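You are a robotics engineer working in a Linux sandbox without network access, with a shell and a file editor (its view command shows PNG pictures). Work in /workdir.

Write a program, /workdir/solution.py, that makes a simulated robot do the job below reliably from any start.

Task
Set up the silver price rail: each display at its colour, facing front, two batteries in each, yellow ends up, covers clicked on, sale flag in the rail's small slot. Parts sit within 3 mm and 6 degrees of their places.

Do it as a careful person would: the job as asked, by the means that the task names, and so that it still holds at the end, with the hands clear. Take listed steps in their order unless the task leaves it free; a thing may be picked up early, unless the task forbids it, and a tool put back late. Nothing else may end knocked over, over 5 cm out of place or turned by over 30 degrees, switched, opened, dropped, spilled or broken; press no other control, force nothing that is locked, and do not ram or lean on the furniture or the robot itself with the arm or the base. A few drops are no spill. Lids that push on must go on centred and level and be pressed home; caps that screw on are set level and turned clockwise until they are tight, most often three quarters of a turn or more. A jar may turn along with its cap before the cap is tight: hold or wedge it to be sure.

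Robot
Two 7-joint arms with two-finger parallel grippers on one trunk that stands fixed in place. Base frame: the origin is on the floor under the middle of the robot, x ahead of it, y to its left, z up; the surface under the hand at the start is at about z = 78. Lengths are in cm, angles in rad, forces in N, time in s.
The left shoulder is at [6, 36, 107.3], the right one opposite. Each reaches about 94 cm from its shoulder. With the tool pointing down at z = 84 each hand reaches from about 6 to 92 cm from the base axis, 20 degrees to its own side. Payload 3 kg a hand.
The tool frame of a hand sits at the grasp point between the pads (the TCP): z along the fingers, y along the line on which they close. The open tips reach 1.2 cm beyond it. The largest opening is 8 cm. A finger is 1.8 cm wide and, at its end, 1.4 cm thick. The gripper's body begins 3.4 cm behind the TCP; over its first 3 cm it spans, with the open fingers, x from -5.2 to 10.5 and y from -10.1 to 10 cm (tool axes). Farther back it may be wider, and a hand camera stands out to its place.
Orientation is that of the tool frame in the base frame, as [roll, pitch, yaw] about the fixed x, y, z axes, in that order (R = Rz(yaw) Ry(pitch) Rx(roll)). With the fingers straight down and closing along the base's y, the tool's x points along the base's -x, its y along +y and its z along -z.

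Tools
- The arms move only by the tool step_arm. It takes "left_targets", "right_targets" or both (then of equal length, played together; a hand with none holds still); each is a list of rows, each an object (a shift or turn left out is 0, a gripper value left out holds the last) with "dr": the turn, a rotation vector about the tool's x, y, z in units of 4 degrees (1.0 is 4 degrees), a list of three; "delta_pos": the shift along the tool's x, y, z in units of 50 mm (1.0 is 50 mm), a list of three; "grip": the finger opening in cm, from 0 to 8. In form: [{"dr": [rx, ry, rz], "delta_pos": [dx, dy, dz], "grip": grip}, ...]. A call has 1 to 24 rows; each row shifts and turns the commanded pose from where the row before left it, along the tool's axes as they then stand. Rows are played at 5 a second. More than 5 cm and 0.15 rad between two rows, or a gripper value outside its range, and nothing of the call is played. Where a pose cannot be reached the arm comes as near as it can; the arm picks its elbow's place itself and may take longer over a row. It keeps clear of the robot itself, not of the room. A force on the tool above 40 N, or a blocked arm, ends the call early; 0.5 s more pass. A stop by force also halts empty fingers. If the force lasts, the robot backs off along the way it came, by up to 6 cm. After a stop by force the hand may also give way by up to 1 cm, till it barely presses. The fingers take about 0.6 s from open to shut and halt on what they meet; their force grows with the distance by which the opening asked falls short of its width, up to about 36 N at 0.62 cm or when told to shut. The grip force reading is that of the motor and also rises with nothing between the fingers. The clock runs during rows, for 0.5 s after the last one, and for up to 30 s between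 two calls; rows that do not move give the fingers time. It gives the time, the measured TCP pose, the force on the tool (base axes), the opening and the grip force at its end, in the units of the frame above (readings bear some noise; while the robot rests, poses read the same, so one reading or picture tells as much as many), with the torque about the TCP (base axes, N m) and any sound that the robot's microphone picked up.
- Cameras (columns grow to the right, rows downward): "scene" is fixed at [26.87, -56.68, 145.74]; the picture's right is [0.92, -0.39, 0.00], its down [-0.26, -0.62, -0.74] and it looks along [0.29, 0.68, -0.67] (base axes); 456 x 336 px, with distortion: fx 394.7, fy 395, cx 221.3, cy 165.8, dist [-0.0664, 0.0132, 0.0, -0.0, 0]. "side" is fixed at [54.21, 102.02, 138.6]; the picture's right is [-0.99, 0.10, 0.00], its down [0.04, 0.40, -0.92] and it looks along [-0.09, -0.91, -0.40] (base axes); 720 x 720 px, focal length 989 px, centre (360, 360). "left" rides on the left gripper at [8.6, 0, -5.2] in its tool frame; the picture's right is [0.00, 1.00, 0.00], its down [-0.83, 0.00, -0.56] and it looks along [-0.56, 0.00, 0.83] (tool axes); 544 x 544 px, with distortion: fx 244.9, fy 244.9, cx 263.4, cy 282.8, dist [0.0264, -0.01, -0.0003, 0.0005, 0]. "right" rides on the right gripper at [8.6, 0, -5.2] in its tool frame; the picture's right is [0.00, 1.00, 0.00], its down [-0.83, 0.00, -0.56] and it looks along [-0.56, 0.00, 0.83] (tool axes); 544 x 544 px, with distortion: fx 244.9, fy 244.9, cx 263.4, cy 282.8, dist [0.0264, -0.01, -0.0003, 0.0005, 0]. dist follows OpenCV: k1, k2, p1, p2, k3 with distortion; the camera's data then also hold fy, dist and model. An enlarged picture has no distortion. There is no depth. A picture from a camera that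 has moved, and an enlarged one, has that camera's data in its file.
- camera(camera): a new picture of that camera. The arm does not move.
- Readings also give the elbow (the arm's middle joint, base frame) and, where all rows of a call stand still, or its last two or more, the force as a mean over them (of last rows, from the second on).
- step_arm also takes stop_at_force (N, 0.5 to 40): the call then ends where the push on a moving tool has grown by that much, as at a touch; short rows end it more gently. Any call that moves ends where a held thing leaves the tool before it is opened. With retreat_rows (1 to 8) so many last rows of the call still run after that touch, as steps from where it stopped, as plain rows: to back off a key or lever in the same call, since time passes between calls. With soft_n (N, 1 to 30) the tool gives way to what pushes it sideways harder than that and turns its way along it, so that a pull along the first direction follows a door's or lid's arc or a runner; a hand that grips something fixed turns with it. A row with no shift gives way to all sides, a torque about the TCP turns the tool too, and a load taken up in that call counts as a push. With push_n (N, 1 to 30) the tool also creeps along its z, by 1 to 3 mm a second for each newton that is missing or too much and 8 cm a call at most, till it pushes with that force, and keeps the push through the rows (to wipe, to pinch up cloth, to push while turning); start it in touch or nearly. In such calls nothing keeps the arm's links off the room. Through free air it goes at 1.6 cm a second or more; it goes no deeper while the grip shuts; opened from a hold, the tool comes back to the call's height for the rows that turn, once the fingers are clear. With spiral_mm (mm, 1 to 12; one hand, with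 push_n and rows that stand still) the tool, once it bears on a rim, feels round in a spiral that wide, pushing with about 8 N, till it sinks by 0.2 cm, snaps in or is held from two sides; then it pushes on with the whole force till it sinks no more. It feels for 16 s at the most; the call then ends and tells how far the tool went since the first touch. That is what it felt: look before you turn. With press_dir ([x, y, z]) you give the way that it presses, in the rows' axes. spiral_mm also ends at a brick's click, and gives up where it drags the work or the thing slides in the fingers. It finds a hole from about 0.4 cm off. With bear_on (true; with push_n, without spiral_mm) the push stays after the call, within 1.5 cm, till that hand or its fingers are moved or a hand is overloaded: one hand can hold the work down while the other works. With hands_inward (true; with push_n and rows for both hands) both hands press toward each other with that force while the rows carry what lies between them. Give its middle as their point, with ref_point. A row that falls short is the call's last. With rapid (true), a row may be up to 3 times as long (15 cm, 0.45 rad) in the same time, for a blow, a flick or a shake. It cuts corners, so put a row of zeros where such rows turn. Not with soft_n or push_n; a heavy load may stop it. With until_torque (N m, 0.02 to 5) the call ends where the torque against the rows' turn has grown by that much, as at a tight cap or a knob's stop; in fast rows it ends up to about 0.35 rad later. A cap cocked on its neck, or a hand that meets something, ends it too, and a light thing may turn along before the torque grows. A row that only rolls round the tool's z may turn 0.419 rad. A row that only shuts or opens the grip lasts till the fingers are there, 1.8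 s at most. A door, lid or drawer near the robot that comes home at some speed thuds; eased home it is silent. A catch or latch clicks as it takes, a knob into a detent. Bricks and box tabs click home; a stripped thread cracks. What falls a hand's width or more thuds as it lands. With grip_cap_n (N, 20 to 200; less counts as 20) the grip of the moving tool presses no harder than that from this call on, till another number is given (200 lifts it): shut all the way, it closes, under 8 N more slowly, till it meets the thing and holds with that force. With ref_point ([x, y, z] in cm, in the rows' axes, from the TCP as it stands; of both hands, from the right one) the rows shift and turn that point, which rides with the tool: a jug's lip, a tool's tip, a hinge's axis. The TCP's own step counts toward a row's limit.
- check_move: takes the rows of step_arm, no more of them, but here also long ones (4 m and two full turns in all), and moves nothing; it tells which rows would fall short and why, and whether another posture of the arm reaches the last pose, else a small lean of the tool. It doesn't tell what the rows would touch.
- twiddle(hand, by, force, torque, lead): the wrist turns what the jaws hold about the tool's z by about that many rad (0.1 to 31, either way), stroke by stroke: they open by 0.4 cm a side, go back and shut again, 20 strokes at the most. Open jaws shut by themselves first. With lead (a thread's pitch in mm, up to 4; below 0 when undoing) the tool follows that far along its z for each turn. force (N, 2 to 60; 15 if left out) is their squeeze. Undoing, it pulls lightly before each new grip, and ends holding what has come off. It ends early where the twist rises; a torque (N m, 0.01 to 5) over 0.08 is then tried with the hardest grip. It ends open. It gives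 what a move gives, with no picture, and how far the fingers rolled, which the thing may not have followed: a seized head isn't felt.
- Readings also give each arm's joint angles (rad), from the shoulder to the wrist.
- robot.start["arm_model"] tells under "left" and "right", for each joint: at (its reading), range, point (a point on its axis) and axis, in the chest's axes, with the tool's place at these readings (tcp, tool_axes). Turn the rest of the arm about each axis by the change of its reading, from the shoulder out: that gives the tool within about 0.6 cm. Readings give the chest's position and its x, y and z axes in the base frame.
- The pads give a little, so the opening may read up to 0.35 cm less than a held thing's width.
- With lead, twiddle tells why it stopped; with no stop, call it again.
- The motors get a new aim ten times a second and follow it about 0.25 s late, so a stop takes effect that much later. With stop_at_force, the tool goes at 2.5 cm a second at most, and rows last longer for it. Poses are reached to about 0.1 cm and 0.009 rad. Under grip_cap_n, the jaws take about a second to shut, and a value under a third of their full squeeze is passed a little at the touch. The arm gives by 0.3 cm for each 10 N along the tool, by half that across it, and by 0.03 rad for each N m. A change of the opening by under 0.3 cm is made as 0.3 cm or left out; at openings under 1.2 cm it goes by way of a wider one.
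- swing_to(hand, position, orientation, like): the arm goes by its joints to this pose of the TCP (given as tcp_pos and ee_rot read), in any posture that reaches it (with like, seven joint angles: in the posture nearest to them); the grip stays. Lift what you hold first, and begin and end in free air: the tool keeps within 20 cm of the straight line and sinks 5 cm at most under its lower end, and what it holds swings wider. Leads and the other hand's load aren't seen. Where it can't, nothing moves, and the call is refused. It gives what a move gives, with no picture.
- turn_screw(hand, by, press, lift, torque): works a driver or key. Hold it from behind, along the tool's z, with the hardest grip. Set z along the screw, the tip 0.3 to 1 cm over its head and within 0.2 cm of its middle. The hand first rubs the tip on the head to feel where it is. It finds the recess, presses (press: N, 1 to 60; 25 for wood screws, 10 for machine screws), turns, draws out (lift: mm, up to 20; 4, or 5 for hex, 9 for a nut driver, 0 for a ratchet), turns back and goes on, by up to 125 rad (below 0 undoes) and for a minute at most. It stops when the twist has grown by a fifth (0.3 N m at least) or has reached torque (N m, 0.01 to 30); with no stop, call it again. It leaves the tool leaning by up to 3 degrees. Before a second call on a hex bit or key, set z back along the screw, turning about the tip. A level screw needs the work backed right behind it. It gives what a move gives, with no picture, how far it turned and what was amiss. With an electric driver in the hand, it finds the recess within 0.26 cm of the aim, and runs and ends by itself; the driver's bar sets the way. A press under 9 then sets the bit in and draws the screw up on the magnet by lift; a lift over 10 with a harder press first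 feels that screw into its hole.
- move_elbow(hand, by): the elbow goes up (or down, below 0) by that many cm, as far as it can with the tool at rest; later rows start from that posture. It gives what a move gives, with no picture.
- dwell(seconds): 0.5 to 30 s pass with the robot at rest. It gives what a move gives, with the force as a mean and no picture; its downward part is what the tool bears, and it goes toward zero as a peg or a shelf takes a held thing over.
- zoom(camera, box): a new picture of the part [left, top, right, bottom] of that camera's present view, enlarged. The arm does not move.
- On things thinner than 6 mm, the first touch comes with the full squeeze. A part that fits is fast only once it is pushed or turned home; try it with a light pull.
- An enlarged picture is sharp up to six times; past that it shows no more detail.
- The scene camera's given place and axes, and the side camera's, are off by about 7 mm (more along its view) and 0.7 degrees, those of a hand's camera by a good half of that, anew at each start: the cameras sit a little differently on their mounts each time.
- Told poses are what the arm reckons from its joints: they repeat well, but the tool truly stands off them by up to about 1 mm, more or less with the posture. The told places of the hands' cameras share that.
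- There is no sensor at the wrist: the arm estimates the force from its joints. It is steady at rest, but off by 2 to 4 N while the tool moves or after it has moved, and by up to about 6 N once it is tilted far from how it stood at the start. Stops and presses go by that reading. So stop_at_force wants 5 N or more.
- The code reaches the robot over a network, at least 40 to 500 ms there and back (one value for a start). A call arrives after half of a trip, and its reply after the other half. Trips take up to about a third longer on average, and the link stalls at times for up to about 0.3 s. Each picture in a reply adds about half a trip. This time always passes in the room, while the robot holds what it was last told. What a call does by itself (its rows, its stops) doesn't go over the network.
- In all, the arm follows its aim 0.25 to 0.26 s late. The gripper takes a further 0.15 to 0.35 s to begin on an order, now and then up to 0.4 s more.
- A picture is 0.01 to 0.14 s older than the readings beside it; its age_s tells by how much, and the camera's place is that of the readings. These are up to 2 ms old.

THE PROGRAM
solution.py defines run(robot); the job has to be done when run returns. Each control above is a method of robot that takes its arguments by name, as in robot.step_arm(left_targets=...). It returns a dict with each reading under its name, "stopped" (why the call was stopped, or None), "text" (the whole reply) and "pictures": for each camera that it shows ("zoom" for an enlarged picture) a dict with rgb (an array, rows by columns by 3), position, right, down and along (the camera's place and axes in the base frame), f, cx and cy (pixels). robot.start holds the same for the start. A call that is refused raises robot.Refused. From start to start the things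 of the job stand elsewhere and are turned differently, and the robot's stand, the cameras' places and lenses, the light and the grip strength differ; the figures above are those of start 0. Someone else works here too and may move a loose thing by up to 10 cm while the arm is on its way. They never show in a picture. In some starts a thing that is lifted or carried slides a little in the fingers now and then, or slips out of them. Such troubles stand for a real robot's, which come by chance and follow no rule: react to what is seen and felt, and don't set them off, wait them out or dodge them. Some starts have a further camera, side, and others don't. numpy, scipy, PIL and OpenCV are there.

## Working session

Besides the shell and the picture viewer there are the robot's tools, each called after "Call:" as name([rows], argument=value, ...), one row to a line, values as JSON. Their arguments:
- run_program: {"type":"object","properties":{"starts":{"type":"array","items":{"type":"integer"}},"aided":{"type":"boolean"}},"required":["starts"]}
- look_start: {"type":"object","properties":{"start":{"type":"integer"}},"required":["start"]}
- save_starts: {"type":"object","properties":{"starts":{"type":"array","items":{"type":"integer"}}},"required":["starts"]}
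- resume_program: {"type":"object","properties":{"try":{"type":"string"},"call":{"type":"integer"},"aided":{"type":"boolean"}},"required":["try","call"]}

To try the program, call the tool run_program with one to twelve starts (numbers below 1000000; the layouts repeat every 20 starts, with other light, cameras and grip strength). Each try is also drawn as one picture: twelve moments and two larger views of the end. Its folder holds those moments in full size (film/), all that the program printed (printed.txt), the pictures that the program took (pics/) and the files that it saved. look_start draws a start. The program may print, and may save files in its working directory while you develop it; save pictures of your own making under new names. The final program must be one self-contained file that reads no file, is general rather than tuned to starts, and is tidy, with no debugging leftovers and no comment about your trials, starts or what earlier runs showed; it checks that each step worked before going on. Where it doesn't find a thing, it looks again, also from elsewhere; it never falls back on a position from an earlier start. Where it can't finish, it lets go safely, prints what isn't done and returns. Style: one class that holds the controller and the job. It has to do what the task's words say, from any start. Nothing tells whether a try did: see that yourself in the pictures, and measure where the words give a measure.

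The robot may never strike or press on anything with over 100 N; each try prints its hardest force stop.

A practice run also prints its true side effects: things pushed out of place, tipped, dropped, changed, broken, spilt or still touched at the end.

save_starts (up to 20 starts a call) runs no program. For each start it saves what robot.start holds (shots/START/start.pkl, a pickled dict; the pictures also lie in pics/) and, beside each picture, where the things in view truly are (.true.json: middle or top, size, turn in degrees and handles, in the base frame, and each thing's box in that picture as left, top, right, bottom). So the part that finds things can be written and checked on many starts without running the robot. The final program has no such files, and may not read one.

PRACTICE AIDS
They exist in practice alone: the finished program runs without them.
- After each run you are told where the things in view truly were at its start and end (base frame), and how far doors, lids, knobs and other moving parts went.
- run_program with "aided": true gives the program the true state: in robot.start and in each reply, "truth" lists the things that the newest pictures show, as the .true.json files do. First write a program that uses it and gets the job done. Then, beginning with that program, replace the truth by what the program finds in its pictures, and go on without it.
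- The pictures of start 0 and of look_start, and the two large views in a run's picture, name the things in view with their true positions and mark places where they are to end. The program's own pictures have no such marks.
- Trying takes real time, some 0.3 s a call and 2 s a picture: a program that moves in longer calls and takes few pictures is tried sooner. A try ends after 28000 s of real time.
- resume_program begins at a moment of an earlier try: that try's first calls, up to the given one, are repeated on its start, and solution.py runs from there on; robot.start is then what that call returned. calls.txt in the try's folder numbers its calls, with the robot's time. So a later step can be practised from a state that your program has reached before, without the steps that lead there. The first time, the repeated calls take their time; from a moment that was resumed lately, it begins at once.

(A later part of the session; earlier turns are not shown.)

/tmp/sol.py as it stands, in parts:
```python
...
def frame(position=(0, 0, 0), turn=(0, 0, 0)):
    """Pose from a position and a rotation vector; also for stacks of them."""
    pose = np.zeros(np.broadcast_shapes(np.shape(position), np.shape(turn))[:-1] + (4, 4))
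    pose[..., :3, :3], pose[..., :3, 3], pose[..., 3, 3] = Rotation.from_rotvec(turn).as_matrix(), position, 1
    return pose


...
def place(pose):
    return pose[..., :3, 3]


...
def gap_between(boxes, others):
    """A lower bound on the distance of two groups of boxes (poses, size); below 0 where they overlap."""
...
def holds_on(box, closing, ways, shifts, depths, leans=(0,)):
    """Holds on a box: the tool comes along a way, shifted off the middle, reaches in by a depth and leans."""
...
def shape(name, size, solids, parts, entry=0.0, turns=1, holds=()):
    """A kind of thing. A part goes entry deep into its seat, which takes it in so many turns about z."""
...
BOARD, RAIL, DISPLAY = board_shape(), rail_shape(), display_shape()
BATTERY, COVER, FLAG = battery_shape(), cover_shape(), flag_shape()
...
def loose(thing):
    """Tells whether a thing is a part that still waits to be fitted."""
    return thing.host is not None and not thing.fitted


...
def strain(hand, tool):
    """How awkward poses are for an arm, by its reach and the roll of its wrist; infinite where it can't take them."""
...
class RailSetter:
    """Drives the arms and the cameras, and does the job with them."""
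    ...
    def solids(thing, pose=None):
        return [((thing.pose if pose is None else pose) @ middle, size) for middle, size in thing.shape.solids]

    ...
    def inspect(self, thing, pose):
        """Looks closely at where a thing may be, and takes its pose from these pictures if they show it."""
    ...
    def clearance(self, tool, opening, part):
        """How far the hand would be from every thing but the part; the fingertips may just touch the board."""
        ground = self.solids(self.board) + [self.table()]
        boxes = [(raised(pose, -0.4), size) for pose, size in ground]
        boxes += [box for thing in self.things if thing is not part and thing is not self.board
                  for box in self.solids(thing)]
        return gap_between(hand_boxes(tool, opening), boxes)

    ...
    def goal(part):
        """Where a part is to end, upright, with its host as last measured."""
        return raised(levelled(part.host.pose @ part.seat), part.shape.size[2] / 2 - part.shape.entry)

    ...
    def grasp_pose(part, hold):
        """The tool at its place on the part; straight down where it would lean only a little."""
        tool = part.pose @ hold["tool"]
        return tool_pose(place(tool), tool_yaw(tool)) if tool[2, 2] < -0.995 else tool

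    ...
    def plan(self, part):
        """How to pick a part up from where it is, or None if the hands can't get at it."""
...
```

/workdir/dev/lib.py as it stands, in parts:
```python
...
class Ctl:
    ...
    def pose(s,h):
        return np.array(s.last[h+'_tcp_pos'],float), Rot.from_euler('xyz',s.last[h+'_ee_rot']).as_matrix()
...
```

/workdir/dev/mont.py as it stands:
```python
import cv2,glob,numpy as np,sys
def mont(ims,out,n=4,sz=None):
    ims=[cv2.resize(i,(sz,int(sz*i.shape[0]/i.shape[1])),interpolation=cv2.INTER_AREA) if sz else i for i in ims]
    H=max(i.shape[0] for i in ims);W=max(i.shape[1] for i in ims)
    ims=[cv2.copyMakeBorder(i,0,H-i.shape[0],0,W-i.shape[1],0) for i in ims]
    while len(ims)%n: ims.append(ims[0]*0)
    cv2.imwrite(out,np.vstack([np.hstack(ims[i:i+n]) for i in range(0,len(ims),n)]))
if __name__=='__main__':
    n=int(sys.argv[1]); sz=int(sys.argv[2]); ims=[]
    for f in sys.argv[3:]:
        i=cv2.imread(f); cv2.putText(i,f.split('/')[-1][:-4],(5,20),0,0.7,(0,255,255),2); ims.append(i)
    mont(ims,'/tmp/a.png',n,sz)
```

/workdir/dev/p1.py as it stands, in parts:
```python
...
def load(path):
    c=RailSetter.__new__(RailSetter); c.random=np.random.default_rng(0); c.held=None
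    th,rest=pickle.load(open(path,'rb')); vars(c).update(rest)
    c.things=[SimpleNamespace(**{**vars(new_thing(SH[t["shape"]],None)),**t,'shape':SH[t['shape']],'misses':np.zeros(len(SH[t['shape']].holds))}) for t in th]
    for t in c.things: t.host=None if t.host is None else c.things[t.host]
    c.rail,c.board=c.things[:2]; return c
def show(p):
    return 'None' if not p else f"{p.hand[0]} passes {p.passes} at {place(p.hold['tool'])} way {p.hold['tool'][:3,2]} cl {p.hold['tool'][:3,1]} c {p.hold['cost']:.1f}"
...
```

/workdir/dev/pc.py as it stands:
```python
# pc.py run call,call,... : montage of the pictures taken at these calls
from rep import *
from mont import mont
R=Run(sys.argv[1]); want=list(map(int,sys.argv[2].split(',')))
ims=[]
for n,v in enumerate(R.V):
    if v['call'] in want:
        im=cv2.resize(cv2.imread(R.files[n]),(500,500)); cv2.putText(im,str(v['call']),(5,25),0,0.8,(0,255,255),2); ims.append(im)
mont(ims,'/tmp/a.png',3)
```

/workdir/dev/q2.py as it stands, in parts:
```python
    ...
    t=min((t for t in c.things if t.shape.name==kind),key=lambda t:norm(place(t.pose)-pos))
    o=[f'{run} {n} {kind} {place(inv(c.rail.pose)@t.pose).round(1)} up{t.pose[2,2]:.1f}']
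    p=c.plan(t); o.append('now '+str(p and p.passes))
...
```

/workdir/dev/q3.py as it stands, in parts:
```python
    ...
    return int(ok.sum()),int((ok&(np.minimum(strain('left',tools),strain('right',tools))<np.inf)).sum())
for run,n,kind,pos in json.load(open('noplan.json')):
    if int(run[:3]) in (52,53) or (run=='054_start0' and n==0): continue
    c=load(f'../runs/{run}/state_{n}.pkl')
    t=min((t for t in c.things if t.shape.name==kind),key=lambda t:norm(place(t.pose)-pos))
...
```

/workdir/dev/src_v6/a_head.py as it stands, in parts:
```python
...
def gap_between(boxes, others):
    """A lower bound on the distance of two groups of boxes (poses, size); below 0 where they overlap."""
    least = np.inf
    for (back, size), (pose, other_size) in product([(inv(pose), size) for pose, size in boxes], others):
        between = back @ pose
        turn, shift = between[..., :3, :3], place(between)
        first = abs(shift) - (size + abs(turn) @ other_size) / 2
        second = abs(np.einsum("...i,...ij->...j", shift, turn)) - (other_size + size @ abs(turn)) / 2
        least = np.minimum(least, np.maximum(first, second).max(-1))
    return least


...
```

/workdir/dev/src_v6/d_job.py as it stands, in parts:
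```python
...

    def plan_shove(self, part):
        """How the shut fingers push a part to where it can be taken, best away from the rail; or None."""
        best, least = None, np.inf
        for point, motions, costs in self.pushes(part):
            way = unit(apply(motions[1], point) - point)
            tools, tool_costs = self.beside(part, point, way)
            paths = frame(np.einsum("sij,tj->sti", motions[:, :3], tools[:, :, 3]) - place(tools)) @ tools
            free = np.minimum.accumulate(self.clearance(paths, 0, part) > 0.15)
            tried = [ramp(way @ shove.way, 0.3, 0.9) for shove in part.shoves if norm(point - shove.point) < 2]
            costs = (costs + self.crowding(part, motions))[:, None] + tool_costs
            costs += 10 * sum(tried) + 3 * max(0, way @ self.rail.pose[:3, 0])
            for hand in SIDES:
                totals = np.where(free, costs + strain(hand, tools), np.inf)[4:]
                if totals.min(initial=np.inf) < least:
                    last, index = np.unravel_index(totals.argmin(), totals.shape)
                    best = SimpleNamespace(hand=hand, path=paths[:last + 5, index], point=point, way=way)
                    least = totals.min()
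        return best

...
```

```bash
cd /workdir; grep -n "FIT " runs/056_start40/log.txt | cut -c1-220 | sed -n 14,40p; awk '/FIT battery.*call 2[6-9][0-9] /{p=1} p{print} /step 299/{exit}' runs/056_start40/log.txt | cut -c1-200 | tail -42
```

```text
223:FIT END False 0 ['heard thud@164', 'DROP@165 [ -5. -13.  13.]', 'swing_to@178', 'refind@166 [ -6.1 -14.4   0.8] up1.0']
224:FIT battery [ 56.34 -13.33  81.73] call 180 r passes 0 at [0.   0.   1.32] way [ 0.  0. -1.] cl [0. 1. 0.] c 0.0
248:FIT END True 1 []
249:FIT battery [ 47.97 -20.44  81.86] call 200 r passes 0 at [0.   0.   1.32] way [ 0.  0. -1.] cl [0. 1. 0.] c 0.0
273:FIT END True 1 []
274:FIT battery [ 52.96 -15.91  81.92] call 220 r passes 0 at [0.   0.   1.32] way [ 0.  0. -1.] cl [0. 1. 0.] c 0.0
298:FIT END True 1 []
299:FIT battery [ 47.97 -15.92  81.89] call 240 l passes 0 at [0.   0.   1.32] way [ 0.  0. -1.] cl [0.71 0.71 0.  ] c 0.0
326:FIT END True 1 []
327:FIT battery [ 57.44 -22.43  80.  ] call 263 l passes 2 at [-1.04  0.    1.05] way [0.96 0.   0.3 ] cl [ 0. -1.  0.] c 2.3
345:FIT END False 0 ['nofit bat M135 0.50', 'nograsp@268', 'refind@269 [ -5.  -23.5  -0.9] up-0.0']
346:FIT battery [ 57.43 -22.41  80.01] call 284 l passes 2 at [-1.12  0.    0.82] way [0.88 0.   0.48] cl [ 0. -1.  0.] c 2.9
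466:FIT cover [ 46.06 -10.43  80.47] call 450 l passes 0 at [0.  0.  0.8] way [ 0.  0. -1.] cl [1. 0. 0.] c 0.0
496:FIT END True 1 []
497:FIT cover [47.42  4.15 80.49] call 476 l passes 0 at [0.  0.  0.8] way [ 0.  0. -1.] cl [-1.  0.  0.] c 0.0
525:FIT END True 1 []
526:FIT cover [47.4  15.52 80.49] call 500 l passes 0 at [0.  0.  0.8] way [ 0.  0. -1.] cl [-1.  0.  0.] c 0.0
553:FIT END True 1 []
554:FIT sale flag [ 61.72 -23.4   83.62] call 523 r passes 0 at [0.   0.   4.92] way [ 0.  0. -1.] cl [ 0. -1.  0.] c 0.0
574:FIT END False 0 ['heard thud@533', 'DROP@534 [  1. -19.  20.]', 'refind@535 [ -1.7 -25.4  -1.3] up-0.0']
575:FIT sale flag [ 60.73 -24.31  79.65] call 547 r passes 1 at [-1.04  0.   -2.44] way [1. 0. 0.] cl [ 0. -1.  0.] c 0.8
614:FIT END True 1 ['pass@554 ok']
FIT battery [ 57.44 -22.43  80.  ] call 263 l passes 2 at [-1.04  0.    1.05] way [0.96 0.   0.3 ] cl [ 0. -1.  0.] c 2.3
  step 264 l 24 [56.08, -18.21, 91.84] F [-1.3, 1.3, -0.7] w 3.05 q [ 0.2  0.9  0.9  1.5 -1.1  1.1 -1.4]  
  step 265 l 3 [55.32, -22.41, 91.67] F [-0.8, -0.8, -0.6] w 3.05 q [ 0.3  1.   0.9  1.3 -1.1  1.1 -1.7]  
   M134 battery  [266] r 0.86 moved [ 0.1   0.13 -0.06 -0.03  0.76 -0.05] err [ 0.04  0.2   0.04  0.   90.86 90.  ] 
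  step 267 l 3 [58.01, -22.35, 83.2] F [-0.6, -1.3, -0.9] w 3.05 q [ 0.3  1.2  0.9  1.2 -1.2  1.1 -1.7]  
   M135 battery  [268] r 0.50 FAIL 
  step 269 l 3 [55.55, -22.3, 91.62] F [-1.6, -1.2, -1.6] w 3.05 q [ 0.3  1.   1.   1.3 -1.1  1.1 -1.7]  
  step 270 l 3 [55.51, -22.28, 102.01] F [-2.6, -0.8, -0.7] w 3.05 q [ 0.3  0.9  1.   1.3 -1.   1.3 -1.8]  
  step 271 l 24 [38.24, 38.35, 109.11] F [-0.2, -2.8, -1.2] w 3.05 q [-2.3  1.1  2.4  2.7 -0.7  1.4  0.2]  
  step 272 l 3 [36.13, 45.91, 110.02] F [0.3, -2.4, -1.1] w 3.05 q [-2.5  1.1  2.4  2.6 -0.7  1.5  0.3]  
  step 273 r 9 [61.27, -22.43, 101.97] F [-0.9, -0.3, -0.8] w 2.05 q [ 0.4  0.3 -0.2  1.8  0.1  1.4  0.2]  
  step 275 r 6 [53.05, -24.75, 101.63] F [-0.4, 1.5, 1.1] w 2.05 q [ 0.4 -0.2 -0.1  2.4  0.   0.8 -0.3]  
  step 277 r 14 [57.53, -22.27, 92.11] F [-1.7, 0.0, 1.5] w 2.05 q [ 0.4  0.2 -0.1  2.3 -0.1  0.7  1.5]  
  step 279 r 10 [57.81, -22.39, 92.24] F [-1.8, -1.8, 1.0] w 2.05 q [ 0.2  0.1  0.   2.3 -0.   0.6  0.3]  
  step 281 r 12 [57.68, -22.19, 92.21] F [0.0, 0.3, -1.1] w 2.05 q [ 0.1  0.2  0.2  2.3  0.1  0.6 -1.2]  
  step 283 r 12 [57.57, -22.39, 92.19] F [0.0, 0.2, -0.4] w 2.05 q [-0.1  0.2  0.3  2.2 -0.   0.8 -2.6]  
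   M136 battery  [278, 280, 282, 284] r 0.70 moved [-0.   -0.    0.01  1.56  0.53 -0.02] err [-0.07  0.09  0.11  0.   90.42 90.  ] 
   M137 sale flag  [274, 276] r 0.74 moved [-0.1  -0.06 -0.05 -0.31  2.13  0.5 ] err [ 0.02  0.1   0.02 -0.11  3.77  3.  ] 
FIT END False 0 ['nofit bat M135 0.50', 'nograsp@268', 'refind@269 [ -5.  -23.5  -0.9] up-0.0']
FIT battery [ 57.43 -22.41  80.01] call 284 l passes 2 at [-1.12  0.    0.82] way [0.88 0.   0.48] cl [ 0. -1.  0.] c 2.9
  step 285 r 3 [57.57, -22.31, 101.9] F [-0.2, -0.3, -0.2] w 2.05 q [-0.1  0.1  0.3  2.1  0.   1.  -2.6]  
  step 286 r 24 [35.92, -46.03, 110.08] F [0.2, -0.6, -0.7] w 2.05 q [-0.6 -0.8  0.2  2.7  0.2  1.2 -0.5]  
  step 287 l 6 [49.96, 30.08, 110.05] F [-1.4, -0.3, -0.9] w 3.05 q [-2.   0.5  2.3  2.3 -0.4  1.2  0.5]  
  call 288 swing_to [ 0.11 -0.34  0.03  2.35  0.01  1.13  0.13] None
  step 289 l 24 [52.33, -16.63, 93.83] F [-3.2, -1.3, -0.4] w 3.05 q [ 0.6  0.5  0.3  1.8 -0.8  0.7 -1.4]  
  step 290 l 3 [52.61, -22.4, 91.8] F [-1.7, -0.4, -0.3] w 3.05 q [ 0.7  0.7  0.3  1.6 -0.9  0.8 -1.6]  
   M138 battery  [291] r 0.87 moved [ 0.1   0.05 -0.01 -0.04  0.66  0.33] err [ 0.03  0.14  0.1   0.   91.08 90.  ] 
  step 292 l 3 [57.18, -22.39, 83.64] F [-2.3, -3.2, -1.0] w 3.05 q [ 0.7  0.9  0.3  1.4 -0.9  0.7 -1.6]  
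   M139 battery  [293] r 0.72 moved [-0.02  0.01 -0.05 -0.   -0.57 -0.33] err [ 0.02  0.16  0.05  0.   90.51 90.  ] 
  step 294 l 9 [58.4, -22.36, 81.16] F [-1.2, -0.8, -0.7] w 3.05 q [ 0.7  1.   0.2  1.3 -0.9  0.7 -1.7]  
  step 295 l 1 [58.41, -22.34, 81.14] F [-1.4, -2.4, -0.8] w 0.9 q [ 0.7  1.   0.2  1.3 -0.9  0.7 -1.6]  
  step 296 l 9 [56.46, -22.35, 84.57] F [-2.4, -0.8, -2.3] w 0.0 q [ 0.7  0.9  0.3  1.4 -0.9  0.7 -1.6] ft hand): the held thing left the tool; the comman 
  step 297 l 3 [52.66, -22.25, 91.63] F [-1.8, -1.3, -1.5] w 0.0 q [ 0.7  0.7  0.3  1.6 -0.9  0.8 -1.6]  thud, thud, thud
  step 298 l 3 [52.72, -22.32, 102.03] F [-1.1, 0.1, -1.6] w 0.0 q [ 0.7  0.6  0.4  1.5 -0.8  0.9 -1.8]  
  step 299 l 24 [37.86, 38.41, 109.06] F [0.9, -2.3, -1.4] w 0.0 q [-0.1 -0.8 -0.   2.7 -0.   1.1 -0.4]  
```

```bash
cd /workdir/dev; ls ../runs/056_start43/state_*; cat > q4.py <<'E'
from p1 import *
c=load('../runs/056_start43/state_241.pkl')
for t in c.things:
    if t.shape in (COVER,DISPLAY): P=inv(c.rail.pose)@t.pose; print(t.shape.name,t.fitted,place(P),P[:3,1],P[:3,2])
t=[t for t in c.things if t.shape is DISPLAY and not t.fitted][0]
def can(c,part):
    holds=part.shape.holds; tools=np.array([c.grasp_pose(part,h) for h in holds])
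    ok=(c.clearance(tools,holds['width']+1,part)>0.15)&(tools[:,2,2]<-0.65)
    return int((ok&(np.minimum(strain('left',tools),strain('right',tools))<np.inf)).sum())
P0=inv(c.rail.pose)@t.pose
h=np.arctan2(P0[1,1],P0[0,1])
for yaw in (0,0.3,-0.3,0.8,-0.8,1.57):
    print('yaw',yaw)
    for x in (-7,-8,-9,-10,-11):
        o=[]
        for y in range(-12,18,2):
            P=frame(turn=Z*(yaw+np.pi/2-h))@P0; P[:2,3]=x,y; t.pose=c.rail.pose@P
            hit=gap_between(c.solids(t),[b for o_ in c.things if o_ is not t and o_ is not c.board for b in c.solids(o_)])<-0.1
            o.append(' x' if hit else '%2d'%can(c,t))
        print('%4d'%x,*o)
E
python3 q4.py; python3 pc.py 056_start43 123,125,231,233,235,237
```

```text
../runs/056_start43/state_111.pkl
../runs/056_start43/state_133.pkl
../runs/056_start43/state_153.pkl
../runs/056_start43/state_173.pkl
../runs/056_start43/state_197.pkl
../runs/056_start43/state_221.pkl
../runs/056_start43/state_24.pkl
../runs/056_start43/state_241.pkl
../runs/056_start43/state_261.pkl
../runs/056_start43/state_47.pkl
../runs/056_start43/state_68.pkl
../runs/056_start43/state_89.pkl
display True [ 0.01 -7.48  3.53] [0. 1. 0.] [ 0. -0.  1.]
display False [-8.34 -8.28 -0.33] [-0.34  0.94 -0.  ] [-0.94 -0.34  0.  ]
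display True [-0.02 12.56  3.5 ] [-0.  1. -0.] [0. 0. 1.]
cover False [-13.5  -10.97  -0.45] [-0.03 -1.   -0.  ] [-0.05  0.    1.  ]
cover False [-13.56   1.44  -0.55] [-0.25  0.97  0.02] [-0.07 -0.03  1.  ]
cover False [-14.97  14.45  -0.46] [-0.01 -1.   -0.01] [-0.   -0.01  1.  ]
yaw 0
  -7  0  0  0  0  0  0  0  0  0  0  0  0  0  0  0
  -8  0  0  0  0  0  0  0  0  0  0  0  0  0  0  0
  -9  x  x  x  x  x  x  x  x  x  0  0  0  0  0  0
 -10  x  x  x  x  x  x  x  x  x  x  x  0  0  0  0
 -11  x  x  x  x  x  x  x  x  x  x  x  x  x  x  x
yaw 0.3
  -7  0  0  0  0  0  0  0  0  0  0  0  0  0  0  4
  -8  x  x  0  0  x  x  0  0  0  0  0  0  0  0  0
  -9  x  x  x  2  x  x  x  x  0  0  0  0  0  0  0
 -10  x  x  x  x  x  x  x  x  x  0  x  x  x  x  x
 -11  x  x  x  x  x  x  x  x  x  x  x  x  x  x  x
yaw -0.3
  -7  0  0  0  0  0  0  0  0  0  0  0  0  0  0  0
  -8  0  0  0  0  0  x  x  x  0  2  2  2  0  0  0
  -9  x  x  x  x  x  x  x  x  x  x  2  4  0  0  0
 -10  x  x  x  x  x  x  x  x  x  x  x  4  x  x  x
 -11  x  x  x  x  x  x  x  x  x  x  x  x  x  x  x
yaw 0.8
  -7  x  x  x  x  x  x  x  x  x  x  x  x  x  x  x
  -8  x  x  x  0  x  x  x  x  0  0  0  4  4  3  5
  -9  x  x  x  x  x  x  x  x  x  x  0  x  x  x  x
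 -10  x  x  x  x  x  x  x  x  x  x  4  x  x  x  x
 -11  x  x  x  x  x  x  x  x  x  x  x  x  x  x  x
yaw -0.8
  -7  x  x  x  x  x  x  x  x  x  x  x  x  x  x  x
  -8  x  x  x  x  0  x  x  x  x  7  7  3  3  2  0
  -9  x  x  x  x  x  x  x  x  x  x  3  3  x  x  x
 -10  x  x  x  x  x  x  x  x  x  x  x  x  x  x  x
 -11  x  x  x  x  x  x  x  x  x  x  x  x  x  x  x
yaw 1.57
  -7  3  3  9  9  9  9 18 18 18 18  9  9  9  9  9
  -8  2  2  7  6  x  x  x  x 16 20  8  8  8  8  8
  -9  x  x  x  x  x  x  x  x  x  x  6 10 10 10 10
 -10  x  x  x  x  x  x  x  x  x  x  x  x  x  x  x
 -11  x  x  x  x  x  x  x  x  x  x  x  x  x  x  x
```

View /tmp/a.png

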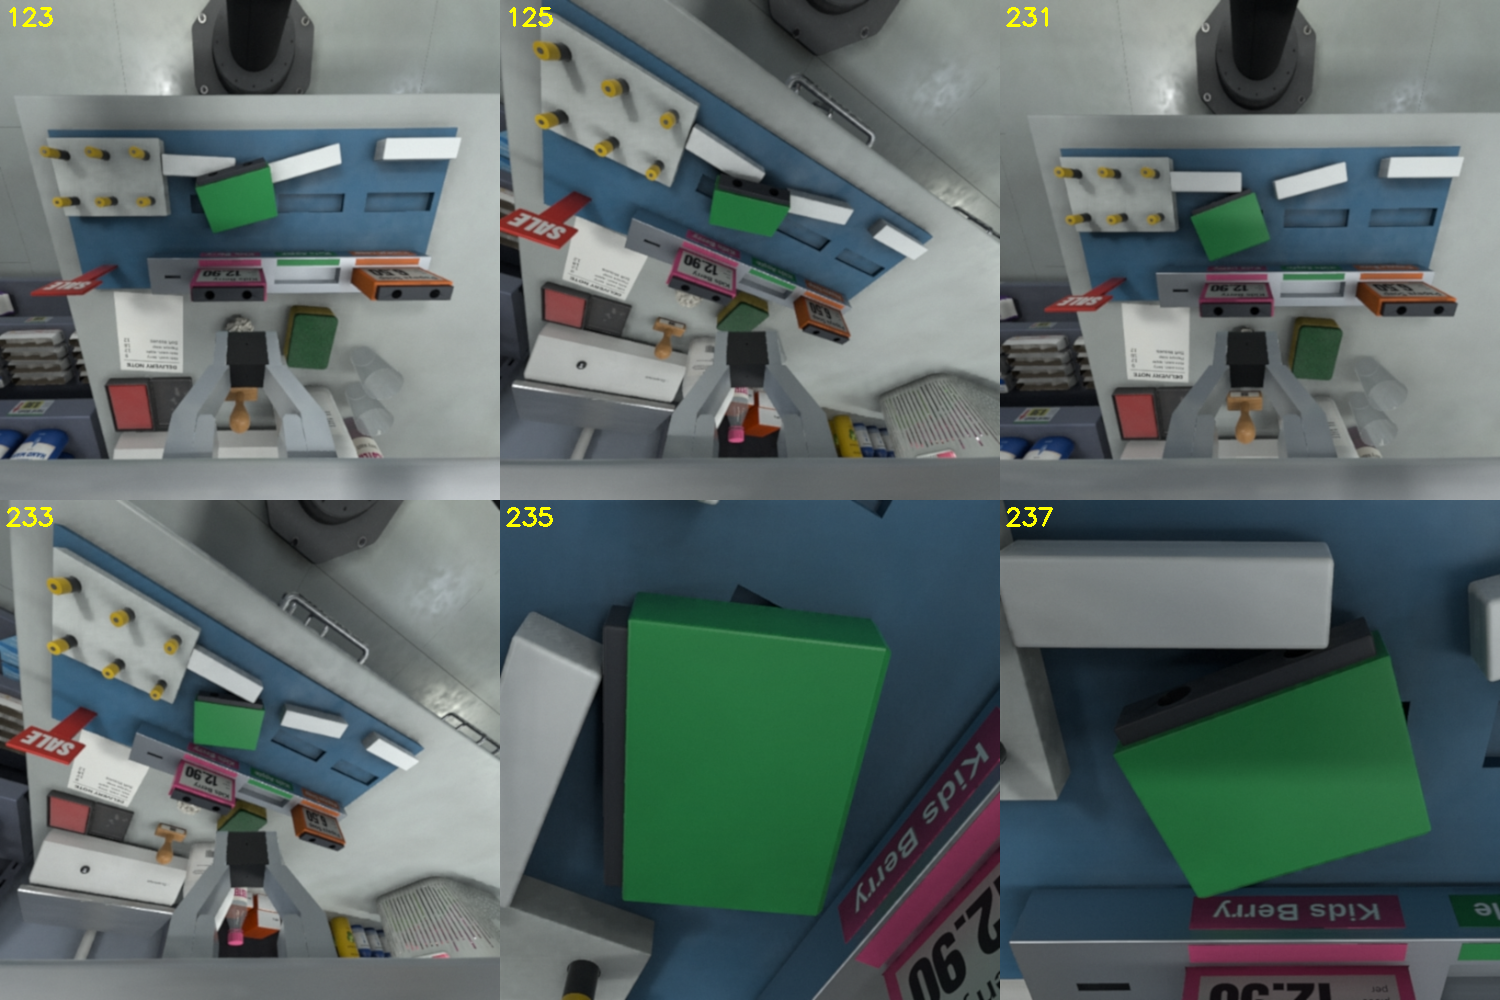

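```bash
cd /workdir/dev; cat > q5.py <<'E'
from p1 import *
import json,sol,inspect,textwrap
src=textwrap.dedent(inspect.getsource(RailSetter.plan_shove)).replace('return best','return least')
ns={}; exec(src,vars(sol),ns); RailSetter.shove_cost=ns['plan_shove']
def effort(c,t):
    p=c.plan(t); return f'P{p.passes}/{p.hold["cost"]:.1f}' if p else f'S{c.shove_cost(t):.1f}'
for run,n,kind,pos in json.load(open('noplan.json'))+[('056_start43',241,'display',[49,-7,80]),('056_start40',263,'battery',[57.4,-22.4,80])]:
    if int(run[:3]) in (52,53) or (run=='054_start0' and n==0) or kind in('cover','sale flag'): continue
    c=load(f'../runs/{run}/state_{n}.pkl')
    t=min((t for t in c.things if t.shape.name==kind),key=lambda t:norm(place(t.pose)-pos)); t.shoves=[]
    t0=time.time()
    o=[f'{run} {n} {kind} {place(inv(c.rail.pose)@t.pose).round(1)} up{t.pose[2,2]:.1f}','now',effort(c,t)]
    fl=[x for x in c.things if x.shape is FLAG][0]; keep=fl.pose; fl.pose=c.goal(fl); o+=['flag only',effort(c,t)]; fl.pose=keep
    for sh in (DISPLAY,BATTERY,COVER):
        for x in c.things:
            if x.shape is sh and loose(x) and x is not t and not loose(x.host) and not (x.shape is COVER and x.host is t.host) : x.pose=c.goal(x); x.fitted=True
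    o+=['others',effort(c,t)]
    fl.pose=c.goal(fl); o+=['+flag',effort(c,t)]
    print(*o,'%.0fs'%(time.time()-t0))
E
python3 q5.py
```

```text
039_start3 23 battery [-9.  -8.2 -1.7] up-0.0 now S-0.6 flag only S-0.4 others P2/1.5 +flag P2/1.5 34s
041_start3 21 battery [-3.2  6.7 -0.8] up-0.0 now P2/2.0 flag only P2/2.0 others Sinf +flag Sinf 15s
042_start3 21 battery [-3.2  6.8 -0.9] up-0.0 now P2/2.0 flag only P2/2.0 others Sinf +flag Sinf 15s
050_start1 110 display [-6.4 14.6 -0.3] up-0.0 now S1.5 flag only S1.5 others S1.5 +flag S1.5 29s
050_start2 289 battery [ -9.4 -17.    1.1] up1.0 now P2/1.5 flag only P0/0.0 others P0/0.0 +flag P0/0.0 2s
050_start2 343 battery [-6.2 -9.7  0.8] up1.0 now P2/1.5 flag only P2/1.5 others P2/1.5 +flag P2/1.5 5s
050_start5 109 display [-10.9  -8.3  -0.1] up0.4 now S14.6 flag only S17.5 others S0.6 +flag S0.6 17s
050_start6 234 battery [ -9.7 -12.4  -1. ] up-0.0 now S-0.4 flag only S-0.4 others S-0.9 +flag S-0.9 25s
056_start32 307 battery [-9.6 -9.2 -2.1] up-0.0 now Sinf flag only Sinf others Sinf +flag Sinf 12s
056_start35 244 battery [ -5.9 -25.3  -0.2] up-0.4 now S3.1 flag only P2/1.4 others S3.1 +flag P2/1.4 17s
056_start35 334 battery [ -7.6 -13.7  -1. ] up-0.0 now S11.4 flag only S10.6 others S1.5 +flag S1.2 25s
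056_start35 470 battery [ -6.1 -23.8  -1. ] up0.0 now S4.8 flag only S0.1 others S3.7 +flag S0.1 25s
056_start35 564 battery [ -6.1 -21.7  -1. ] up0.0 now S3.3 flag only S0.1 others S3.3 +flag S0.1 25s
056_start39 323 battery [ -3.7 -24.6  -0.9] up-0.0 now S3.5 flag only P1/1.4 others S3.5 +flag P1/1.4 14s
056_start43 133 display [-9.9 -6.5  0.8] up0.4 now S12.0 flag only S12.0 others S3.4 +flag S3.4 12s
056_start53 139 display [-5.8 -2.3  2. ] up1.0 now S1.7 flag only S1.7 others S2.0 +flag S2.3 7s
056_start54 325 battery [ -4.8 -14.7  -0.8] up-0.0 now S-0.8 flag only S0.5 others S-0.5 +flag S0.5 26s
056_start43 241 display [-8.3 -8.3 -0.3] up0.0 now S1.1 flag only S1.1 others S1.1 +flag S1.1 31s
056_start40 263 battery [ -5.  -23.5  -0.9] up-0.0 now P2/2.3 flag only P1/1.4 others P2/2.3 +flag P1/1.4 4s
```

```bash
cd /workdir/dev; sed -e "s/or kind in('cover','sale flag')/or kind in('display','battery','sale flag')/; s/; o+=\['flag only',effort(c,t)\]//; s/    o+=\['others',effort(c,t)\]//" q5.py > q6.py; python3 q6.py; cat > q7.py <<'E'
from p1 import *
whole=((0,0,0),(2.2,8.4,6.8))
base=DISPLAY.holds
more=np.array(holds_on(whole, X, (-Z, Z), (0,-2.5,2.5), (2.1, 1.5, 1.0, 0.7, 0.4)),base.dtype)
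for st in ('056_start43/state_24','056_start43/state_47','056_start43/state_68','056_start43/state_111','056_start53/state_24'):
    try: c=load(f'../runs/{st}.pkl')
    except Exception as e: print(e); continue
    for t in c.things:
        if t.shape is DISPLAY and not t.fitted:
            o=[]
            for H in (base,more):
                DISPLAY.holds=H; t.misses=np.zeros(len(H)); o.append(show(c.plan(t)))
            print(st,place(inv(c.rail.pose)@t.pose),*o,sep=' | ')
c=load('../runs/056_start43/state_111.pkl'); t=[t for t in c.things if t.shape is DISPLAY and not t.fitted][0]
for yaw in (0,0.4,-0.4):
  for x in (-4,-5,-6,-7.5,-9,-11):
    o=[]
    for H in (base,more):
        DISPLAY.holds=H; t.misses=np.zeros(len(H))
        for y in range(-10,17,2):
            t.pose=c.rail.pose@frame((x,y,1.95),Z*yaw); p=c.plan(t); o.append(str(p.passes) if p else '-')
        o.append('  ')
    print(yaw,'%5.1f'%x,''.join(o))
E
python3 q7.py
```

```text
043_start3 22 cover [-3.8 -5.8 -0.4] up1.0 now S17.1 +flag S7.3 17s
043_start3 343 cover [-4.8 12.6 -0.4] up1.0 now S4.4 +flag S4.4 14s
044_start3 24 cover [-4.1 -5.9 -0.3] up1.0 now S8.4 +flag S6.4 24s
045_start3 24 cover [-5.8 -5.9 -0.5] up1.0 now S6.3 +flag S6.2 16s
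045_start3 96 cover [-9.8  4.9 -0.3] up-0.0 now S-1.2 +flag S-1.2 23s
045_start3 164 cover [-15.3 -19.3  -0.5] up1.0 now S0.7 +flag S0.7 56s
046_start3 24 cover [-8.5  4.9 -0.4] up0.9 now S1.5 +flag S-0.1 11s
048_start123 329 cover [-16.1 -20.7  -1.1] up-0.6 now S15.1 +flag S13.4 19s
048_start123 449 cover [-22.5  -8.2  -1.9] up-0.4 now S0.6 +flag S0.6 12s
048_start123 523 cover [-22.6  -9.9  -2. ] up-0.5 now S0.6 +flag S0.6 11s
049_start142 302 cover [-9.8  2.7 -0.6] up0.9 now S-0.7 +flag S-0.7 11s
050_start0 469 cover [-9.4  3.1 -0.8] up-0.8 now S15.5 +flag S15.5 11s
050_start10 654 cover [-9.7 15.  -0.6] up-1.0 now S-1.6 +flag S-1.6 14s
050_start3 447 cover [-5.8 14.2 -0.4] up-0.0 now S1.9 +flag S1.9 22s
050_start6 586 cover [-5.6 12.9 -0.6] up1.0 now S3.2 +flag S3.2 13s
050_start7 411 cover [-10.3  13.8  -0.6] up1.0 now S-1.4 +flag S-1.4 15s
054_start0 95 cover [-10.5   3.2  -0.5] up-1.0 now S-1.4 +flag S-1.4 15s
056_start35 730 cover [-5.3 -8.2 -0.6] up1.0 now S6.5 +flag S6.5 15s
056_start35 782 cover [-10.   13.7  -0.6] up1.0 now S-1.5 +flag S-1.5 13s
056_start37 374 cover [-7.8 13.3 -0.5] up1.0 now S0.1 +flag S0.1 14s
056_start39 566 cover [-8.9  2.6 -0.9] up1.0 now S-1.2 +flag S-1.2 10s
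056_start43/state_24 | [-9.   14.48  1.12] | r passes 0 at [0.  0.  1.3] way [ 0.  0. -1.] cl [-1.  0.  0.] c 0.0 | r passes 0 at [0.  0.  1.3] way [ 0.  0. -1.] cl [-1.  0.  0.] c 0.0
056_start43/state_24 | [-9.02 -8.28  1.13] | r passes 0 at [0.  0.  1.3] way [ 0.  0. -1.] cl [-1.  0.  0.] c 0.0 | r passes 0 at [0.  0.  1.3] way [ 0.  0. -1.] cl [-1.  0.  0.] c 0.0
056_start43/state_24 | [-9.    3.07  1.16] | r passes 0 at [0.  0.  1.3] way [ 0.  0. -1.] cl [-1.  0.  0.] c 0.0 | r passes 0 at [0.  0.  1.3] way [ 0.  0. -1.] cl [-1.  0.  0.] c 0.0
056_start43/state_47 | [-8.95 14.54  1.19] | l passes 0 at [0.  0.  1.3] way [ 0.  0. -1.] cl [1. 0. 0.] c 0.0 | l passes 0 at [0.  0.  1.3] way [ 0.  0. -1.] cl [1. 0. 0.] c 0.0
056_start43/state_47 | [-9.02 -8.28  1.13] | l passes 0 at [0.  0.  1.3] way [ 0.  0. -1.] cl [1. 0. 0.] c 0.0 | l passes 0 at [0.  0.  1.3] way [ 0.  0. -1.] cl [1. 0. 0.] c 0.0
056_start43/state_47 | [-9.    3.07  1.16] | l passes 0 at [0.  0.  1.3] way [ 0.  0. -1.] cl [1. 0. 0.] c 0.0 | l passes 0 at [0.  0.  1.3] way [ 0.  0. -1.] cl [1. 0. 0.] c 0.0
056_start43/state_68 | [-8.9  -8.28  1.16] | l passes 0 at [0.  0.  2.7] way [ 0.  0. -1.] cl [1. 0. 0.] c 4.2 | l passes 0 at [0.  0.  2.7] way [ 0.  0. -1.] cl [1. 0. 0.] c 4.2
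056_start43/state_68 | [-8.92  3.06  1.19] | l passes 0 at [0.  0.  1.3] way [ 0.  0. -1.] cl [1. 0. 0.] c 0.0 | l passes 0 at [0.  0.  1.3] way [ 0.  0. -1.] cl [1. 0. 0.] c 0.0
056_start43/state_111 | [-9.02 -8.31  1.12] | r passes 0 at [0.  0.  2.7] way [ 0.  0. -1.] cl [-1.  0.  0.] c 4.2 | r passes 0 at [0.  0.  2.7] way [ 0.  0. -1.] cl [-1.  0.  0.] c 4.2
056_start53/state_24 | [-9.06 14.48  1.17] | r passes 0 at [0.  0.  1.3] way [ 0.  0. -1.] cl [-1.  0.  0.] c 0.0 | r passes 0 at [0.  0.  1.3] way [ 0.  0. -1.] cl [-1.  0.  0.] c 0.0
056_start53/state_24 | [-9.01 -8.24  1.17] | r passes 0 at [0.  0.  1.3] way [ 0.  0. -1.] cl [-1.  0.  0.] c 0.0 | r passes 0 at [0.  0.  1.3] way [ 0.  0. -1.] cl [-1.  0.  0.] c 0.0
056_start53/state_24 | [-9.02  3.11  1.16] | l passes 0 at [0.  0.  1.3] way [ 0.  0. -1.] cl [1. 0. 0.] c 0.0 | l passes 0 at [0.  0.  1.3] way [ 0.  0. -1.] cl [1. 0. 0.] c 0.0
0  -4.0 ----00000-----  ---0000000---0  
0  -5.0 ----00000-----  ---0000000---0  
0  -6.0 00000000000000  00000000000000  
0  -7.5 00000000000000  00000000000000  
0  -9.0 00000000000000  00000000000000  
0 -11.0 00000000000000  00000000000000  
0.4  -4.0 ----0000------  ---000000----0  
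0.4  -5.0 ----0000------  --0000000---00  
0.4  -6.0 000000000-----  00000000000000  
0.4  -7.5 00000000000000  00000000000000  
0.4  -9.0 00000000000000  00000000000000  
0.4 -11.0 00000000000000  00000000000000  
-0.4  -4.0 -----00000----  0---0000000---  
-0.4  -5.0 -----00000----  0---0000000---  
-0.4  -6.0 0000000000----  00000000000000  
-0.4  -7.5 00000000000000  00000000000000  
-0.4  -9.0 00000000000000  00000000000000  
-0.4 -11.0 00000000000000  00000000000000  
```

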